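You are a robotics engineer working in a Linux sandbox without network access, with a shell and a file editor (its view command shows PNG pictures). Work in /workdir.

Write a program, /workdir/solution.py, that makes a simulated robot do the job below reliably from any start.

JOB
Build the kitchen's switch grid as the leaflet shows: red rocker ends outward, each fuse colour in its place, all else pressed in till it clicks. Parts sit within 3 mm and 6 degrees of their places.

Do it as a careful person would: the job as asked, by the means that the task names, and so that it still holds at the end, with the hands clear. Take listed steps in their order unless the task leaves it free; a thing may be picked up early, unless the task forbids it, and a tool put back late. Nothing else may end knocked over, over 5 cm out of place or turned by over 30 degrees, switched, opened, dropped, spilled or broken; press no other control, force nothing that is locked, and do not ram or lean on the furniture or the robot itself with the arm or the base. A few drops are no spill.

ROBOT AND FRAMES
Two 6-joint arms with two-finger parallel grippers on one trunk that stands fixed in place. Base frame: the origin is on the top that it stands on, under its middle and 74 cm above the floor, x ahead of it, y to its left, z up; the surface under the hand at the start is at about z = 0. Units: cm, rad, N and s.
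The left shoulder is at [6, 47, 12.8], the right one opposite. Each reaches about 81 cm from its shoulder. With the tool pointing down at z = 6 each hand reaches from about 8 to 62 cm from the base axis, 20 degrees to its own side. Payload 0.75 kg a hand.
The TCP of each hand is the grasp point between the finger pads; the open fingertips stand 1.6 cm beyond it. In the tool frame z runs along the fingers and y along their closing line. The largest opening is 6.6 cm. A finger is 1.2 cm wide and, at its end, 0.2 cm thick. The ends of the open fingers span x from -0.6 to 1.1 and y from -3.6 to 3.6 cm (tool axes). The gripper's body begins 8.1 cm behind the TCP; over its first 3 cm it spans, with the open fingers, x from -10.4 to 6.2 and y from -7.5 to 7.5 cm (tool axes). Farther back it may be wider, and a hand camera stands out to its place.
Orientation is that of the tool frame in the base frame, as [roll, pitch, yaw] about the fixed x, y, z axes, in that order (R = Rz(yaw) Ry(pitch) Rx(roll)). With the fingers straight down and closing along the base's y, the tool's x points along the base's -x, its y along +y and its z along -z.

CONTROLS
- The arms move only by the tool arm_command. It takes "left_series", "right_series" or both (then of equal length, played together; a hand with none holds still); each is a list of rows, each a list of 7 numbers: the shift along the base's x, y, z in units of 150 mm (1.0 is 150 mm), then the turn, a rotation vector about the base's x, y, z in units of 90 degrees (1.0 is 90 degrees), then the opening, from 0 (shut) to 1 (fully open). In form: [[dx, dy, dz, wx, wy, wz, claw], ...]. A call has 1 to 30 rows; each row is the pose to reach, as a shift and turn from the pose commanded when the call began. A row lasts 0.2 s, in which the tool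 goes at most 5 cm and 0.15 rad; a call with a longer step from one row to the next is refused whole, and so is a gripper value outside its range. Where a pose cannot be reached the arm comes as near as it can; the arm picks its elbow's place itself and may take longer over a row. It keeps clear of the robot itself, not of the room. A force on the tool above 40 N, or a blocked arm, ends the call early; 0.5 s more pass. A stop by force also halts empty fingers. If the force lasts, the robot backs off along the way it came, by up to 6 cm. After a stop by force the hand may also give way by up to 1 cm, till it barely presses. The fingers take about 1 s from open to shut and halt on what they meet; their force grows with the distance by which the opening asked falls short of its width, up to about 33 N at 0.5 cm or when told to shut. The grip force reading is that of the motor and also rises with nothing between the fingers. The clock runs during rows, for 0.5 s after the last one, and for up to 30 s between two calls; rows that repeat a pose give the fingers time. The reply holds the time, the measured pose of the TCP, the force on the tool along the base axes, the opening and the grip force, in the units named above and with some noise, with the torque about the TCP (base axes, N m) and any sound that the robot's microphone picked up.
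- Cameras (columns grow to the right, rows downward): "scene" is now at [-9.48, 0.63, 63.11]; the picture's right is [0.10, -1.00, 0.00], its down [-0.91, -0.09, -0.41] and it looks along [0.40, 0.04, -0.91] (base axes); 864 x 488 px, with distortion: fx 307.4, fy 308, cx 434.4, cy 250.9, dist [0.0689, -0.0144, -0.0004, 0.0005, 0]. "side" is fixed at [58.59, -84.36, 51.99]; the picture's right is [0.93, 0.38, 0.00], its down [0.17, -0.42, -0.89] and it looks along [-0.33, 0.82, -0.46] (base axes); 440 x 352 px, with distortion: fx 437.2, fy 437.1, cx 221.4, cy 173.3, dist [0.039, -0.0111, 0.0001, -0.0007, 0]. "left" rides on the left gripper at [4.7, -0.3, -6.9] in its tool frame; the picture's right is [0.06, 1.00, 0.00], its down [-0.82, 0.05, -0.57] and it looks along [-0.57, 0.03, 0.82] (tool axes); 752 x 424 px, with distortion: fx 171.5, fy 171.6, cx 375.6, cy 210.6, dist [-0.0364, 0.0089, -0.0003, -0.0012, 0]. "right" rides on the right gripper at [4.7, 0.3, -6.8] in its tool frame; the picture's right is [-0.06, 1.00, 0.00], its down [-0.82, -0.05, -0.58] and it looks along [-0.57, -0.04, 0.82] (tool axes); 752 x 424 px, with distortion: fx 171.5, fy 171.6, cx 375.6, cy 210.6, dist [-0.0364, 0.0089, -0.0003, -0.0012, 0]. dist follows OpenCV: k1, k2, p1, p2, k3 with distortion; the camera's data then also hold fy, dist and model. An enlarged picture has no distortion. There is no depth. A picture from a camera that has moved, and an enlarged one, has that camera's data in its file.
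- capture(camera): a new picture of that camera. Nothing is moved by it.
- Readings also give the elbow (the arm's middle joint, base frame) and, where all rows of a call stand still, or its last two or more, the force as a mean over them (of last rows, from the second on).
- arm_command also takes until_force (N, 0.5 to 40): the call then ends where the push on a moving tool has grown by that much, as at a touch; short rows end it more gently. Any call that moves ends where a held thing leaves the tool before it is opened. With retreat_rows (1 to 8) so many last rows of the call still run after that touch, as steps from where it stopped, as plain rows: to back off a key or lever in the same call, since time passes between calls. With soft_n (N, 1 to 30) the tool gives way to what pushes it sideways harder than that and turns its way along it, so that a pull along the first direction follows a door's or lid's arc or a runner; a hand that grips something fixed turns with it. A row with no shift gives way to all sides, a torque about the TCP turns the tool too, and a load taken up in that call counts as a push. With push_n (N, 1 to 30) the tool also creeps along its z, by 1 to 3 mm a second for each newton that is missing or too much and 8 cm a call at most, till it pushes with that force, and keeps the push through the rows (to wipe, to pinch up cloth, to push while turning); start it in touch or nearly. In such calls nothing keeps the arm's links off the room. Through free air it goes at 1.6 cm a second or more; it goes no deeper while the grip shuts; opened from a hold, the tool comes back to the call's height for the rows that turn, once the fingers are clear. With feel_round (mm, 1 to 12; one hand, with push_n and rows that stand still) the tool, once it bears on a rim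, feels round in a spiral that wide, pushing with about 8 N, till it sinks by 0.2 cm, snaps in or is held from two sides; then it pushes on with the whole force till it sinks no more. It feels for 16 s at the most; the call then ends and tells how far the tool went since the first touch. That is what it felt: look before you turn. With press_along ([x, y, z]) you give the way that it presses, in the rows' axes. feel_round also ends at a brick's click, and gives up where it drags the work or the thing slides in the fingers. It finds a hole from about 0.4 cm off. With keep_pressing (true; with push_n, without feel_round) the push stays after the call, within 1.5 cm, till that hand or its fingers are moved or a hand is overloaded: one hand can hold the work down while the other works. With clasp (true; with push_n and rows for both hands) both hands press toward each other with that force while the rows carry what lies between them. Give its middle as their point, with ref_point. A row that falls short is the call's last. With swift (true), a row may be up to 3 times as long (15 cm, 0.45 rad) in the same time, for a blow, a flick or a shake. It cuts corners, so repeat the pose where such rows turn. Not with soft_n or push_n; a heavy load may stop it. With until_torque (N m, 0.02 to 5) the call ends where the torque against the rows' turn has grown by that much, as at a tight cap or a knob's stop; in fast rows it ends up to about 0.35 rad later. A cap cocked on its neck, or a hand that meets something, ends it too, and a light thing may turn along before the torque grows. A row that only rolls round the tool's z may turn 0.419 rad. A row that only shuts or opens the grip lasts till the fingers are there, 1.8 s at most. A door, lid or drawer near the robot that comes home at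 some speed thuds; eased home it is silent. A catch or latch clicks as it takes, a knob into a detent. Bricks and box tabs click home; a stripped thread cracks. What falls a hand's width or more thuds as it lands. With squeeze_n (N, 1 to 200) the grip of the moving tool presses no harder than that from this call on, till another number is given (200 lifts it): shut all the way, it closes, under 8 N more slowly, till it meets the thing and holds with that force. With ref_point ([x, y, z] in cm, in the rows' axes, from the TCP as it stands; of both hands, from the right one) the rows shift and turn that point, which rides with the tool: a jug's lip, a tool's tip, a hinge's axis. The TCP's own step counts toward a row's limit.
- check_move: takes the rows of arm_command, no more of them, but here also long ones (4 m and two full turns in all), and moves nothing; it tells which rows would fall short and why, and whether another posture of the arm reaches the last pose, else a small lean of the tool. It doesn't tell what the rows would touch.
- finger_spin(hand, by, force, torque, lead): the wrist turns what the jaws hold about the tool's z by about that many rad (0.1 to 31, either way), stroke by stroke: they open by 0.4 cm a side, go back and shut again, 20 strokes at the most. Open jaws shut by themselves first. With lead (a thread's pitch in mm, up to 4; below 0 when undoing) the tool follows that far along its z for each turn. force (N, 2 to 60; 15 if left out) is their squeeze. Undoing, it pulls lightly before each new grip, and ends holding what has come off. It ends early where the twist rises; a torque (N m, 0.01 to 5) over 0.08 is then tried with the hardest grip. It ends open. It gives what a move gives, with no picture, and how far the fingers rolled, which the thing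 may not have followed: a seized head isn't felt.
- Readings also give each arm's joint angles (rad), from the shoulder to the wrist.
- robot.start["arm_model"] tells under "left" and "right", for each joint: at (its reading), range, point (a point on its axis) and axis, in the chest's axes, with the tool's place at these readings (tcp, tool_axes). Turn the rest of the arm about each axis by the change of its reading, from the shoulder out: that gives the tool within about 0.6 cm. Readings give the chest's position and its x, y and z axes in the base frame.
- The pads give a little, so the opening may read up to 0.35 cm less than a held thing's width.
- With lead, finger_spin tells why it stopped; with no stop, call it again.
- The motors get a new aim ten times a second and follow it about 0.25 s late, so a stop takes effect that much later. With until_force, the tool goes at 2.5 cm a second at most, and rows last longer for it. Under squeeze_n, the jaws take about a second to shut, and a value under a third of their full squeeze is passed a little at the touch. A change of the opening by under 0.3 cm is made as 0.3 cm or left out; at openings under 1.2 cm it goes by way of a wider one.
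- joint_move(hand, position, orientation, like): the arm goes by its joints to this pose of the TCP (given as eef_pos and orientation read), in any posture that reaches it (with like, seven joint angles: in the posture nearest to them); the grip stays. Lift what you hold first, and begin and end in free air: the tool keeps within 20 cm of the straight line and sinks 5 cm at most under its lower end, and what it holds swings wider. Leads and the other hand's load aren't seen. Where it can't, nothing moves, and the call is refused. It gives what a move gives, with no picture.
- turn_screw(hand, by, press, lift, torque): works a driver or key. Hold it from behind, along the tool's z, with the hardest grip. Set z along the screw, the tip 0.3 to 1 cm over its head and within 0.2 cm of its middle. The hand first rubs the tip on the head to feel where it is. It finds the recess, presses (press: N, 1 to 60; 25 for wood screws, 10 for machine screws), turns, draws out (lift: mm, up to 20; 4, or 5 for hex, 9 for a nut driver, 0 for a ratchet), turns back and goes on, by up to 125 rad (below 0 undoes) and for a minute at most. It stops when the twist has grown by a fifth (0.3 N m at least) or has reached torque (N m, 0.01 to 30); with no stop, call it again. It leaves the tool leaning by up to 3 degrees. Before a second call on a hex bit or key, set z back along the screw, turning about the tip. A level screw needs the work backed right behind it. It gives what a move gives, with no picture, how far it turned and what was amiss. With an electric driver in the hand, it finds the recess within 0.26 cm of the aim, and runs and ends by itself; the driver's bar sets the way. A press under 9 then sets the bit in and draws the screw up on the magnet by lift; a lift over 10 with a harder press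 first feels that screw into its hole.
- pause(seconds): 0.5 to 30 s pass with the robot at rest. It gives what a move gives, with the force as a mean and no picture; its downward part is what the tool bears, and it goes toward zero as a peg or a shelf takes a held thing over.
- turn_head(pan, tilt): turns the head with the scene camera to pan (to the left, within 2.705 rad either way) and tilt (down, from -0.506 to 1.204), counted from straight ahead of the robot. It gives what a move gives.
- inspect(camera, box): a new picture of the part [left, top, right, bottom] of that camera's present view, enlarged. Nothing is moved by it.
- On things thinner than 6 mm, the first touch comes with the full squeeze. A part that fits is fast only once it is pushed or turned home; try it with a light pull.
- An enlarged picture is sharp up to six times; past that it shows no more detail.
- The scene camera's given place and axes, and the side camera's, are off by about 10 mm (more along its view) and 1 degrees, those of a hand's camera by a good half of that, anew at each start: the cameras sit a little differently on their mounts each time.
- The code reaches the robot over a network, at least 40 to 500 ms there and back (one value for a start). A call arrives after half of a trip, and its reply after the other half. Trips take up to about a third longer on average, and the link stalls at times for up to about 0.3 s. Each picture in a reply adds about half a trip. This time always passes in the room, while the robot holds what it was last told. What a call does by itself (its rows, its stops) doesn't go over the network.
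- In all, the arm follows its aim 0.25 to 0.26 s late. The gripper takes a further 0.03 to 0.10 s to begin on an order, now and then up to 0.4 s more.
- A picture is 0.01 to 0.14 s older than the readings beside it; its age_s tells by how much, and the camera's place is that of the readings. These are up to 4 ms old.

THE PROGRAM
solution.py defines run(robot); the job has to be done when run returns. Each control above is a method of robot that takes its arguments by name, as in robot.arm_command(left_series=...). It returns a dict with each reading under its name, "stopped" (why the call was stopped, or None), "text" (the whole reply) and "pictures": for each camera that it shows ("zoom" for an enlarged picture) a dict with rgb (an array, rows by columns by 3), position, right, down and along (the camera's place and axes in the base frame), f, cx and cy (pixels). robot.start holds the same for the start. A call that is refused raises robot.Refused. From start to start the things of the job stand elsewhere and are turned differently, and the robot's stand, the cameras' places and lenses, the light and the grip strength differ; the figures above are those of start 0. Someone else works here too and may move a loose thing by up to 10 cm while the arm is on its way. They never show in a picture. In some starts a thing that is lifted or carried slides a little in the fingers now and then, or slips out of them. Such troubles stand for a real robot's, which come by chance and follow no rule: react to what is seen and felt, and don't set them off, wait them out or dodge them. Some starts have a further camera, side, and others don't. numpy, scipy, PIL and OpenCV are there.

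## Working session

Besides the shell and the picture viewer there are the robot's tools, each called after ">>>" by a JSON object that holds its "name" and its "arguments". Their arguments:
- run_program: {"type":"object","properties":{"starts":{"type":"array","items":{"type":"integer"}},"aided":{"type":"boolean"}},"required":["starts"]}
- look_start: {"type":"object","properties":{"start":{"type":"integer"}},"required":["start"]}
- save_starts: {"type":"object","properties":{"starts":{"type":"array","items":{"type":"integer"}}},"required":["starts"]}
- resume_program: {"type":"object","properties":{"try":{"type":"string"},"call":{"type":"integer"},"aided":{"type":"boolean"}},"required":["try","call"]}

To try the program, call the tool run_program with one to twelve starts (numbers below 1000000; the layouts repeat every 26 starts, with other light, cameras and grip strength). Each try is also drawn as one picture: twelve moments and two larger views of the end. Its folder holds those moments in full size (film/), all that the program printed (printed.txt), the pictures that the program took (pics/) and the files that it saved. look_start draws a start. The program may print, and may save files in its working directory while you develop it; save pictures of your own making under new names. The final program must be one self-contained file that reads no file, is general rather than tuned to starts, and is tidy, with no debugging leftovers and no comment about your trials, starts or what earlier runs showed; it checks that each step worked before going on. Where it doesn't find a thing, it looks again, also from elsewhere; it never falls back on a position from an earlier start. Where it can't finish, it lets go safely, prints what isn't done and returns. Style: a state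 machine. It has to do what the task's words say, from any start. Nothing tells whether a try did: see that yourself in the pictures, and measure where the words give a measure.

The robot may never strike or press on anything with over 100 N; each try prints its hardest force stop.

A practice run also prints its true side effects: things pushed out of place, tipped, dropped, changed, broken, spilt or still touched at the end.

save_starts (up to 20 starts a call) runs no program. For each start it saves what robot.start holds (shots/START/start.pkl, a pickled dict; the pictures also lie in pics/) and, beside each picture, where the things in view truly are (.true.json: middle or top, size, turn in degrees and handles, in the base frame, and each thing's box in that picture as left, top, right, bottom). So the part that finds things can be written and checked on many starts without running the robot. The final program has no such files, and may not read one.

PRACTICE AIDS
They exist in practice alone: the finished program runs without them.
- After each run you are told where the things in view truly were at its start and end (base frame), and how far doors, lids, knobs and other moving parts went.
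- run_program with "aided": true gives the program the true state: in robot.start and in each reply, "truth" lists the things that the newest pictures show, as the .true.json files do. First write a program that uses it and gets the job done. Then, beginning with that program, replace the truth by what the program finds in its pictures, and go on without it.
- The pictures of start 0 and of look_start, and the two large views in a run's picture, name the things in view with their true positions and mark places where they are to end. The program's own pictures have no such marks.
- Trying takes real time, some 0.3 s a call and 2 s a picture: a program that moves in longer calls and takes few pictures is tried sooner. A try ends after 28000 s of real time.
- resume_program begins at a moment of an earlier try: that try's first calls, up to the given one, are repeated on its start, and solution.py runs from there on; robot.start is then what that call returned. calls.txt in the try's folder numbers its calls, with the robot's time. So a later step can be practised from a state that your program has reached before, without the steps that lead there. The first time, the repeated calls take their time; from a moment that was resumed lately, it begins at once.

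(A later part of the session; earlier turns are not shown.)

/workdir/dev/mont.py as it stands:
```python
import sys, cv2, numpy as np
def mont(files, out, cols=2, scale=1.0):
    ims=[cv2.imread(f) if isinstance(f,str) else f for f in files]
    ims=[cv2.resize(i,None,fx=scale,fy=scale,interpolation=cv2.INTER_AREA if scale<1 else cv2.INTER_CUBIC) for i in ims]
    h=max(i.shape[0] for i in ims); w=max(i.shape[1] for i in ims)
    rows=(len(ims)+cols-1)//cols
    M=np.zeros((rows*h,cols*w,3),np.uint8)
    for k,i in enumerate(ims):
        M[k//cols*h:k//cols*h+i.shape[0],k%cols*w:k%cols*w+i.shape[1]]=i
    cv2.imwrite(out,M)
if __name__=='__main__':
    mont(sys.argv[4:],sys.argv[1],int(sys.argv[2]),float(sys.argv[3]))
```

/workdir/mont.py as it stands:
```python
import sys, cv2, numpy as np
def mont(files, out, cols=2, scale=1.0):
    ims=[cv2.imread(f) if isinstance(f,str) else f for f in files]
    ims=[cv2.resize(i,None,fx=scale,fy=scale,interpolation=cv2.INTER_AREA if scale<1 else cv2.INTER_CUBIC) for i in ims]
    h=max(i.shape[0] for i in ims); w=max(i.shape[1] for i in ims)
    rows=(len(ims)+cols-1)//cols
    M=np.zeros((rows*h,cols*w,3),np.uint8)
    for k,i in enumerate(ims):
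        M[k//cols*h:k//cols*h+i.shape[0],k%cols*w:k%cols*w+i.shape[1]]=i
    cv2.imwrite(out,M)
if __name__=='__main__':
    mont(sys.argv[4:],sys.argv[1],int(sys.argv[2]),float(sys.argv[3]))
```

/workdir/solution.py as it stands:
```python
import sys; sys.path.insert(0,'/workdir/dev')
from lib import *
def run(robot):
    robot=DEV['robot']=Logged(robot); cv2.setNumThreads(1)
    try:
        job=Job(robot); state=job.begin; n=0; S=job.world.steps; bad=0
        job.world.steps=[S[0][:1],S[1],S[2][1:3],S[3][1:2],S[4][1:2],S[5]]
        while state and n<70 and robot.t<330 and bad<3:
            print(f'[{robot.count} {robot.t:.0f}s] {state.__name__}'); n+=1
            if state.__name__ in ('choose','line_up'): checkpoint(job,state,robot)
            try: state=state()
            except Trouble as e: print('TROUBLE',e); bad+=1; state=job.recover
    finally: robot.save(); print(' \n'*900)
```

```bash
cd /workdir; wc -l src/*.py dev/lib.py solution.py; ls runs | tail -20
```

```text
  189 src/a_geometry.py
  139 src/b_things.py
  196 src/c_vision.py
  179 src/d_search.py
   67 src/e_chain.py
  232 src/f_arm.py
  283 src/g_world.py
  205 src/h_plan.py
  260 src/i_job.py
  107 dev/lib.py
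   13 solution.py
 1870 total
003_start0
004_start1
005_start0
006_start1
006_start2
006_start3
006_start4
006_start5
006_start6
007_start10
007_start13
007_start7
007_start8
008_start0
008_start7
009_start11
009_start9
010_start1
010_start9
```

```bash
cd /workdir; cat solution.py; cat dev/lib.py; cat src/a_geometry.py src/b_things.py
```

```text
import sys; sys.path.insert(0,'/workdir/dev')
from lib import *
def run(robot):
    robot=DEV['robot']=Logged(robot); cv2.setNumThreads(1)
    try:
        job=Job(robot); state=job.begin; n=0; S=job.world.steps; bad=0
        job.world.steps=[S[0][:1],S[1],S[2][1:3],S[3][1:2],S[4][1:2],S[5]]
        while state and n<70 and robot.t<330 and bad<3:
            print(f'[{robot.count} {robot.t:.0f}s] {state.__name__}'); n+=1
            if state.__name__ in ('choose','line_up'): checkpoint(job,state,robot)
            try: state=state()
            except Trouble as e: print('TROUBLE',e); bad+=1; state=job.recover
    finally: robot.save(); print(' \n'*900)
"""loads src/*.py into one namespace for experiments"""
import glob,sys,os,json,pickle,time
sys.path.insert(0,'/workdir/dev')
for _f in sorted(glob.glob('/workdir/src/*.py')):
    exec(compile(open(_f).read(),_f,'exec'),globals())
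from mont import mont
def campose(p): return pose(p['position'],Rotation.from_matrix(np.array([p['right'],p['down'],p['along']]).T).as_matrix())
def toolpose(s,h): return pose(s[h+'_eef_pos'],Rotation.from_euler('xyz',s[h+'_orientation']).as_matrix())
def views(run,tags=None):
    d=pickle.load(open(f'/workdir/runs/{run}/log.pkl','rb')); out=[]
    cast={c:colour_cast(p['rgb']) for c,p in d['start']['pictures'].items()}
    for i,l in enumerate(d['log']):
        if l['name']=='inspect' and (tags is None or l['tag'] in tags):
            p=l['reply']['pictures']['zoom']; c=l['args']['camera']; v=View(p,campose(p),cast[c]); v.cam=c; v.tag=l['tag']; v.state=l['state']; v.n=i; v.read=v.T.copy(); out.append(v)
    return d['start'],out
def truth(n):
    out={}
    for f in glob.glob(f'/workdir/shots/{n}/pics/*.true.json'):
        for t in json.load(open(f))['things']: out[(t['name'],*t['centre'])]=t
    return list(out.values())
def draw(v,placed,others=(),scale=1,crop=None,im=None,col=(255,0,255)):
    if im is None: im=cv2.resize(v.rgb[:,:,::-1],None,fx=scale,fy=scale,interpolation=cv2.INTER_CUBIC)
    if not placed: return im
    uv=(v.pixels(Outline(v,placed,others,5000).points)+0.5)*scale-0.5
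    for u in uv: cv2.circle(im,tuple((u*16).astype(int).tolist()),10,col,-1,cv2.LINE_AA,4)
    if crop and len(uv): im=cv2.getRectSubPix(im,crop,tuple(((uv.min(0)+uv.max(0))/2).tolist()))
    return im
def bundle(build,par,vs,free,reaches=(5,3,3,2),prior=0.3):
    """vs: list of [view,T,extra]; build(par,extra)->Shape.  Views sharing the same list object for T share the pose."""
    par=dict(par); p0=dict(par); nf=len(free)
    keys=[]; [keys.append(id(x[1])) for x in vs if id(x[1]) not in keys]
    for reach in reaches:
        M=[]
        for v,Tb,ex in vs:
            T=Tb[0]; S=build(par,ex); o=Outline(v,[(S,T)],(),3000); found,across,worth=o.search(v,np.eye(4),reach); P=apply(inv(T),o.points)
            raw=lambda Sh: np.array([[s.corners[a],s.corners[b]] for s in Sh.solids for a,b,_,_ in s.edges])
            E=raw(S); L=E[:,1]-E[:,0]; t=(((P[:,None]-E[None,:,0])*L).sum(2)/(L*L).sum(1).clip(1e-9)).clip(0,1)
            e=np.linalg.norm(E[None,:,0]+t[...,None]*L-P[:,None],axis=2).argmin(1); t=t[np.arange(len(P)),e][:,None]; D=[]
            for k in free:
                q=dict(par); q[k]+=1e-3; dE=(raw(build(q,ex))-E)/1e-3; D.append(dE[e,0]*(1-t)+dE[e,1]*t)
            planes=across@v.T[:3,:2].T-((found-v.centre)/v.f*across).sum(1)[:,None]*v.T[:3,2]
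            M.append((P,np.array(D).reshape(nf,len(P),3),planes,worth))
        x=np.zeros(nf)
        for it in range(4):
            H=np.eye(nf+6*len(keys))*1e-3; b=np.zeros(len(H)); R=[]; done=set()
            for (v,Tb,ex),(P,D,planes,worth) in zip(vs,M):
                T=Tb[0]; j=keys.index(id(Tb)); W=apply(T,P+np.tensordot(x,D,1)); eye=v.T[:3,3]
                G=planes*(v.f/((W-eye)@v.T[:3,2]))[:,None]; r=-(G*(W-eye)).sum(1)
                J=np.c_[((D@T[:3,:3].T)*G).sum(2).T,G,np.cross(W-T[:3,3],G)]
                w=worth/(1+(r/max(0.6,reach/(1.2+it)))**2)**2
                ix=np.r_[:nf,nf+6*j:nf+6*j+6]; H[np.ix_(ix,ix)]+=J.T@(J*w[:,None]); b[ix]+=J.T@(w*r); R.append(float((worth*np.exp(-r*r/2)).mean()))
                if len(Tb)>1 and j not in done:
                    done.add(j); s=slice(nf+6*j,nf+6*j+6); I=np.diag(1/np.square(Tb[2])); H[s,s]+=I; b[s]+=I@offset(Tb[1],T)
            H[:nf,:nf]+=np.eye(nf)/prior**2; b[:nf]+=(np.array([p0[k]-par[k] for k in free])-x)/prior**2
            d=np.linalg.solve(H,b); x+=d[:nf]; done=set()
            for v,Tb,ex in vs:
                j=keys.index(id(Tb))
                if j not in done: Tb[0]=nudged(Tb[0],d[nf+6*j:nf+6*j+6]); done.add(j)
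        for k,dx in zip(free,x): par[k]+=dx
    sd=np.sqrt(np.diag(np.linalg.inv(H)))[:nf]
    print(' '.join(f'{k}={par[k]:.3f}({s:.3f})' for k,s in zip(free,sd)),'| sup',np.round(R,2)[:24])
    return par
np.set_printoptions(precision=3,suppress=True,linewidth=200)
class Logged:
    """wraps the robot and keeps calls and replies (without the pixels)"""
    def __init__(s,robot): s._r=robot; s.start=robot.start; s.Refused=robot.Refused; s.log=[]; s.t=robot.start.get('time_s',0)
    def __getattr__(s,name):
        def call(**k):
            r=getattr(s._r,name)(**k); q=dict(r); s.t=r.get('time_s',s.t)
            if r.get('pictures'): q['pictures']={c:{**p,'rgb':cv2.imencode('.png',p['rgb'],[cv2.IMWRITE_PNG_COMPRESSION,1])[1]} for c,p in r['pictures'].items()}
            s.log.append(dict(name=name,args=k,reply=q)); return r
        return call
    def save(s): pickle.dump(dict(start=s.start,log=s.log),open('log.pkl','wb'))
class End(BaseException): pass
class Replay:
    class Refused(Exception): pass
    def __init__(s,run):
        d=pickle.load(open(f'/workdir/runs/{run}/log.pkl','rb')); s.start=d['start']; s.log=d['log']; s.i=0; s.t=0
    def __getattr__(s,name):
        def call(**k):
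            if s.i>=len(s.log): raise End('log ends')
            l=s.log[s.i]
            if l['name']!=name: raise End(f'call {s.i}: {name} but log has {l["name"]}')
            s.i+=1; r=dict(l['reply']); s.t=r.get('time_s',s.t)
            if r.get('pictures'): r['pictures']={c:{**p,'rgb':cv2.imdecode(p['rgb'],1)} for c,p in r['pictures'].items()}
            return r
        return call
DEV=dict(n=0,robot=None,pics=True)
def dev_picture(view,placed,others,tag):
    if DEV['pics']:
        DEV['n']+=1; cv2.imwrite('d%03d_%s.jpg'%(getattr(DEV['robot'],'count',DEV['n']),tag),draw(view,placed,others))
def dev_plan(p):
    tip=p.part.T@p.grip.T; end=p.goal@p.grip.T; a=lambda T:np.degrees(np.arccos(-T[2,2]))*np.sign(-T[2,0]+1e-9)
    print('  PLAN',p.arm.hand,p.part.kind,p.part.middle.round(1),'tilt %d'%np.degrees(lean(p.part.T)),'w%.1f slant %d -> %d'%(p.grip.width,a(tip),a(end)),'seat' if p.seat else 'spot',p.goal[:3,3].round(1),'cost %.1f'%p.cost)
Logged.count=property(lambda s:len(s.log)+s.__dict__.get('base',0))
def checkpoint(job,state,robot):
    hs=[job,job.world,*job.arms]
    for h in hs: h.robot=None
    pickle.dump((job,state.__name__),open('ck%03d.pkl'%robot.count,'wb'))
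    for h in hs: h.robot=robot
def restore(path,robot):
    job,name=pickle.load(open(path,'rb'))
    for h in [job,job.world,*job.arms]: h.robot=robot
    if job.plan and hasattr(job.plan.grip,'T'):
        same=[g for g in grips_for(job.plan.part.kind) if np.allclose(g.T,job.plan.grip.T)]
        if same: job.plan.grip=same[0]
    return job,getattr(job,name)
import functools
import itertools

import cv2
import numpy as np
from scipy.spatial.transform import Rotation

# ---------------------------------------------------------------- poses (4 x 4, cm)

EX, EY, EZ = np.eye(3)


def unit(v):
    return v / np.maximum(np.linalg.norm(v, axis=-1, keepdims=True), 1e-12)


def rot(vector):
    return cv2.Rodrigues(np.asarray(vector, float))[0]


def rotvec(R):
    return Rotation.from_matrix(R).as_rotvec()


def pose(position=(0, 0, 0), R=None):
    T = np.eye(4)
    T[:3, 3] = position
    if R is not None:
        T[:3, :3] = R
    return T


def turn(axis, angle):
    return pose(R=rot(axis * angle))


def inv(T):
    return pose(-T[:3, :3].T @ T[:3, 3], T[:3, :3].T)


def apply(T, points):
    return np.asarray(points) @ T[:3, :3].T + T[:3, 3]


def shifted(T, shift):
    return pose(T[:3, 3] + shift, T[:3, :3])


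def nudged(T, step):
    """T shifted by step[:3] and turned about its own origin by step[3:]."""
    return pose(T[:3, 3] + step[:3], rot(step[3:]) @ T[:3, :3])


def offset(A, B):
    """The step that nudges B to A."""
    return np.r_[A[:3, 3] - B[:3, 3], rotvec(A[:3, :3] @ B[:3, :3].T)]


def gap(A, B):
    """Distance and angle between two poses."""
    step = offset(A, B)
    return np.linalg.norm(step[:3]), np.linalg.norm(step[3:])


def heading(T):
    return np.arctan2(T[1, 0] - T[0, 1], T[0, 0] + T[1, 1])


def lean(T):
    return np.arccos(np.clip(T[2, 2], -1, 1))


def level(x, y, z, yaw=0.0):
    return pose((x, y, z), rot(EZ * yaw))


def raised(T, height):
    """One pose or many, shifted up."""
    return T + np.outer((0, 0, height, 0), (0, 0, 0, 1))


def backed(T, distance):
    """One pose or many, shifted back along the own z."""
    return T @ pose((0, 0, -distance))


# ---------------------------------------------------------------- shapes

class Solid:
    """A convex body between two counter-clockwise rings of corners."""

    def __init__(self, low, high, colour):
        n = len(low)
        self.colour = colour
        self.corners = np.vstack([low, high]).astype(float)
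        self.faces = [[i, (i + 1) % n, n + (i + 1) % n, n + i] for i in range(n)]
        self.faces += [list(range(n))[::-1], list(range(n, 2 * n))]
        rings = [self.corners[face] for face in self.faces]
        self.normals = unit(np.array([np.cross(r, np.roll(r, -1, 0)).sum(0) for r in rings]))
        self.offsets = (self.corners @ self.normals.T).max(0)
        self.edges = []
        for i in range(n):
            j = (i + 1) % n
            self.edges += [(i, j, i, n), (n + i, n + j, i, n + 1), (j, n + j, i, j)]

    def moved(self, T):
        low, high = np.split(apply(T, self.corners), 2)
        return Solid(low, high, self.colour)


def prism(outline, z0, z1, colour, top=None):
    low, high = np.array(outline, float), np.array(outline if top is None else top, float)
    return Solid(np.c_[low, np.full(len(low), z0)], np.c_[high, np.full(len(high), z1)], colour)


def rectangle(x0, x1, y0, y1):
    return [(x0, y0), (x1, y0), (x1, y1), (x0, y1)]


def centred(width, length, x=0.0, y=0.0):
    return rectangle(x - width / 2, x + width / 2, y - length / 2, y + length / 2)


def circle(diameter, x=0.0, y=0.0, n=24):
    angles = np.arange(n) * 2 * np.pi / n
    return np.c_[x + diameter / 2 * np.cos(angles), y + diameter / 2 * np.sin(angles)]


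def pierced(width, y0, y1, holes, z0, z1, colour):
    """Bars that make up a slab with rows of equal windows: holes is [(xs, y, width, length)]."""
    outlines, start = [], y0
    for xs, y, wide, long in holes:
        outlines.append(rectangle(-width / 2, width / 2, start, y - long / 2))
        sides = [-width / 2] + [x + s * wide / 2 for x in xs for s in (-1, 1)] + [width / 2]
        outlines += [rectangle(a, b, y - long / 2, y + long / 2) for a, b in zip(sides[::2], sides[1::2])]
        start = y + long / 2
    outlines.append(rectangle(-width / 2, width / 2, start, y1))
    return [prism(outline, z0, z1, colour) for outline in outlines]


class Shape:
    """A union of convex solids, with sample points along its edges."""

    def __init__(self, solids, spacing=0.25):
        self.solids, self.spacing = solids, spacing
        self.corners = np.vstack([s.corners for s in solids])
        self.normals = np.vstack([s.normals for s in solids]).astype(np.float32)
        self.offsets = np.concatenate([s.offsets for s in solids]).astype(np.float32)
        self.first_face = np.cumsum([0] + [len(s.faces) for s in solids])[:-1]
        self.colours = np.array([s.colour for s in solids])
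        self.solid_of = np.repeat(np.arange(len(solids)), [len(s.faces) for s in solids])
        self.low, self.high = self.corners.min(0), self.corners.max(0)
        self.middle = (self.low + self.high) / 2
        self.radius = np.linalg.norm(self.corners - self.middle, axis=1).max()

    def depths(self, points):
        """For each solid and point: about the distance between them, negative inside."""
        return np.maximum.reduceat(self.normals @ points.T.astype(np.float32) - self.offsets[:, None], self.first_face)

    def cast(self, eye, rays):
        """Where rays from the eye meet the shape: the length (inf for a miss) and the face."""
        room = (self.offsets - self.normals @ eye.astype(np.float32))[:, None]
        rate = self.normals @ rays.T.astype(np.float32) + np.float32(1e-12)
        cross = room / rate
        enter = np.where(rate < 0, cross, -np.inf)
        first = np.maximum.reduceat(enter, self.first_face)
        last = np.minimum.reduceat(np.where(rate < 0, np.inf, cross), self.first_face)
        first[(first > last) | (first < 0)] = np.inf
        return first.min(0), np.where(self.solid_of[:, None] == first.argmin(0), enter, -np.inf).argmax(0)

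    def edges(self):
        """Points, directions and both face normals; seams within one colour are left out."""
        rows = []
        for solid in self.solids:
            for a, b, f, g in solid.edges:
                line = solid.corners[b] - solid.corners[a]
                count = int(np.linalg.norm(line) / self.spacing + 0.7)
                points = solid.corners[a] + np.outer((np.arange(count) + 0.5) / max(count, 1), line)
                rest = np.r_[unit(line), solid.normals[f], solid.normals[g], solid.colour]
                rows.append(np.c_[points, np.tile(rest, (count, 1))])
        table = np.vstack(rows)
        points, along, n1, n2 = (table[:, k:k + 3] for k in (0, 3, 6, 9))
        same = self.colours[:, None] == table[:, 12]
        keep = ~(self.depths(points + 0.01 * unit(n1 + n2)) < 0).any(0)
        for a, b in ((n1, n2), (n2, n1)):
            beyond = 0.02 * unit(a - b * (a * b).sum(1, keepdims=True)) - 0.004 * b
            keep &= ~((self.depths(points + beyond) < 0) & same).any(0)
        return [column[keep] for column in (points, along, n1, n2)]


# ---------------------------------------------------------------- the things of the job (cm)

MAT, WOOD, WHITE, GREY, SILVER, SLATE, BLACK, RED, BROWN, GOLD, HOLE, METAL, FINGER, UNKNOWN = range(14)

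COLUMNS = (-4.2, -1.4, 1.4, 4.2)     # x of the four ways in the housing's frame; the key corner is at +x, +y
ROW = 3.1                            # y of the switch row; the fuse row lies opposite
HOLES = (-3.4, 3.4)
FLOOR, FRAME_TOP, RIM = 1.9, 6.3, 6.7
BEZEL_TOP = 1.18                     # over the underside of a module's flange
BOARD_TOP = 1.2


def housing_shape():
    inside = 14.1
    solids = [prism(centred(18, 18), 0, 1.6, WOOD), prism(centred(inside, inside), 1.6, FLOOR, WHITE)]
    solids += pierced(14.6, -7.3, 7.3, [([0], 0, inside, inside)], 1.6, RIM, WHITE)
    solids += [prism(centred(1.4, 1.4, x, y), FLOOR, 5.5, WHITE) for x in (-6.35, 6.35) for y in (-6.35, 6.35)]
    solids += [prism(circle(1.96, x), FLOOR - 0.01, FLOOR + 0.005, HOLE) for x in HOLES]
    solids.append(prism([(7.05, 5.95), (7.05, 7.05), (5.95, 7.05)], 5.5, 6.3, GOLD))
    return Shape(solids, 0.4)


def frame_shape():
    solids = pierced(13.9, -6.95, 6.95, [(COLUMNS, y, 2.3, 4.1) for y in (-ROW, ROW)], -0.8, 0, SLATE)
    solids[-1] = prism([(-6.95, 5.15), (6.95, 5.15), (6.95, 5.9), (5.9, 6.95), (-6.95, 6.95)], -0.8, 0, SLATE)
    stripe = prism([(6.6, 5.5), (6.75, 5.7), (5.7, 6.75), (5.5, 6.6)], 0, 0.01, GOLD)
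    return Shape(solids + [stripe], 0.4)


def plate_shape():
    windows = [(COLUMNS, -ROW, 2.24, 2.7), (COLUMNS, ROW, 2.24, 3.52)]
    return Shape(pierced(14.8, -7.4, 7.4, windows, -0.55, 0, SILVER), 0.4)


def module_solids():
    solids = [prism(centred(1.9, 3.7), -2.4, -2.17, GREY, centred(2.2, 4.0)), prism(centred(2.2, 4.0), -2.17, 0, GREY),
              prism(centred(2.5, 4.6), 0, 0.25, WHITE)]
    for side, y in itertools.product((-1, 1), (-1.01, 1.01)):
        place = pose((1.1 * side, y, -1.725), rot(EY * side * np.pi / 2))
        solids.append(prism(circle(0.52, n=8), 0, 0.01, GOLD).moved(place))
    return solids


def switch_shape():
    rocker = pose((0, 0, 1.407), rot(EX * 0.126))
    ends = [prism(rectangle(-0.75, 0.75, a, b), -0.4, 0, colour).moved(rocker)
            for a, b, colour in ((-1.135, 0.416, WHITE), (0.416, 1.135, RED))]
    return Shape(module_solids() + [prism(centred(2.1, 3.4), 0.25, BEZEL_TOP, WHITE)] + ends, 0.2)


def holder_shape():
    bezel = pierced(2.1, -1.275, 1.275, [([0], 0, 1.15, 1.7)], 0.25, BEZEL_TOP, WHITE)
    return Shape(module_solids() + bezel + [prism(centred(1.15, 1.7), 0.25, 0.5, HOLE)], 0.2)


def carrier_shape(colour):
    sideways = pose(R=np.array([EY, EZ, EX]).T)
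    stem = [bar.moved(sideways) for bar in pierced(1.6, -2.45, 0, [([0], -1.2, 0.8, 2.15)], -0.525, 0.525, colour)]
    return Shape(stem + [prism(centred(0.65, 1.2), -2.7, -2.45, colour, centred(1.05, 1.6)),
                         prism(centred(1.4, 2.0), 0, 0.9, colour), prism(circle(0.5, n=6), -2.2, -0.2, METAL)], 0.15)


def grommet_shape():
    return Shape([prism(circle(1.5), -0.6, -0.35, BLACK, circle(1.9)), prism(circle(1.9), -0.35, 0, BLACK),
                  prism(circle(2.6), 0, 0.8, BLACK), prism(circle(2.6), 0.8, 0.9, BLACK, circle(2.4))], 0.3)


def switch_board_shape():
    return Shape([prism(centred(23, 28), 0, BOARD_TOP, WOOD)], 0.5)


def fuse_board_shape():
    rack = pierced(20, -12.6, -9.8, [((-8.1, -2.7, 2.7, 8.1), -11.2, 1.16, 1.75)], BOARD_TOP, 2.4, WOOD)
    return Shape([prism(centred(23, 28), 0, BOARD_TOP, WOOD)] + rack, 0.5)


@functools.lru_cache(maxsize=64)
def fingers_shape(opening):
    """Two wedges in the tip frame: the tool's frame, moved to the middle between the finger ends."""
    solids = []
    for side in (-1, 1):
        root, tip = (rectangle(x0, x1, *sorted(side * (opening / 2 + y) for y in ys))
                     for x0, x1, *ys in ((-2.58, 1.57, 0.6, 2.81), (-0.5, 0.5, -0.01, 0.16)))
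        solids.append(prism(root, -5.6, 0, FINGER, tip))
    return Shape(solids, 0.1)


FUSES = {'red fuse': RED, 'brown fuse': BROWN, 'black fuse': BLACK}
SHAPES = {'housing': housing_shape(), 'frame': frame_shape(), 'plate': plate_shape(), 'grommet': grommet_shape(),
          'switch board': switch_board_shape(), 'fuse board': fuse_board_shape(), 'switch': switch_shape(),
          'holder': holder_shape(), **{kind: carrier_shape(colour) for kind, colour in FUSES.items()}}
ARM_BASE = Shape([prism(circle(21), 0, 3, FINGER), prism(circle(14), 3, 20, FINGER)])
MAST = Shape([prism(circle(9, 3), 0, 9, FINGER), prism(circle(7, 1), 9, 40, FINGER)])
HALF_TURN = turn(EZ, np.pi)


class Thing:
    """Something on the table: its kind and its pose."""

    def __init__(self, kind, T):
        self.kind, self.T = kind, T

    @property
    def shape(self):
        return SHAPES[self.kind]

    @property
    def middle(self):
        return apply(self.T, self.shape.middle)

    def __iter__(self):
        return iter((self.shape, self.T))


class Seat:
    """Where a part belongs in the housing's frame, and how far it travels there once it has entered."""

    def __init__(self, kind, position, depth, ways=1):
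        self.kind, self.depth = kind, depth
        self.poses = np.array([level(*position, 2 * np.pi * k / ways) for k in range(ways)])
        self.filled = False

    def nearest(self, housing, T):
        """Of the poses that the part may have in this seat, the one that is turned most like T."""
        candidates = housing @ self.poses
        return candidates[(candidates[:, :3, :3] * T[:3, :3]).sum((1, 2)).argmax()]


def leaflet():
    """The steps of the job, each a list of seats."""
    fuses = ('brown fuse', 'red fuse', 'brown fuse', 'black fuse')
    return [[Seat('grommet', (x, 0, FLOOR), 0.6, 24) for x in HOLES],
            [Seat('frame', (0, 0, FRAME_TOP), 1.2)],
            [Seat('switch', (x, ROW, FRAME_TOP), 2.4) for x in COLUMNS],
            [Seat('holder', (x, -ROW, FRAME_TOP), 2.4, 2) for x in COLUMNS],
            [Seat(kind, (x, -ROW, FRAME_TOP + BEZEL_TOP), 2.7, 2) for kind, x in zip(fuses, COLUMNS)],
            [Seat('plate', (0, 0, RIM + 0.55), 0.78)]]
```

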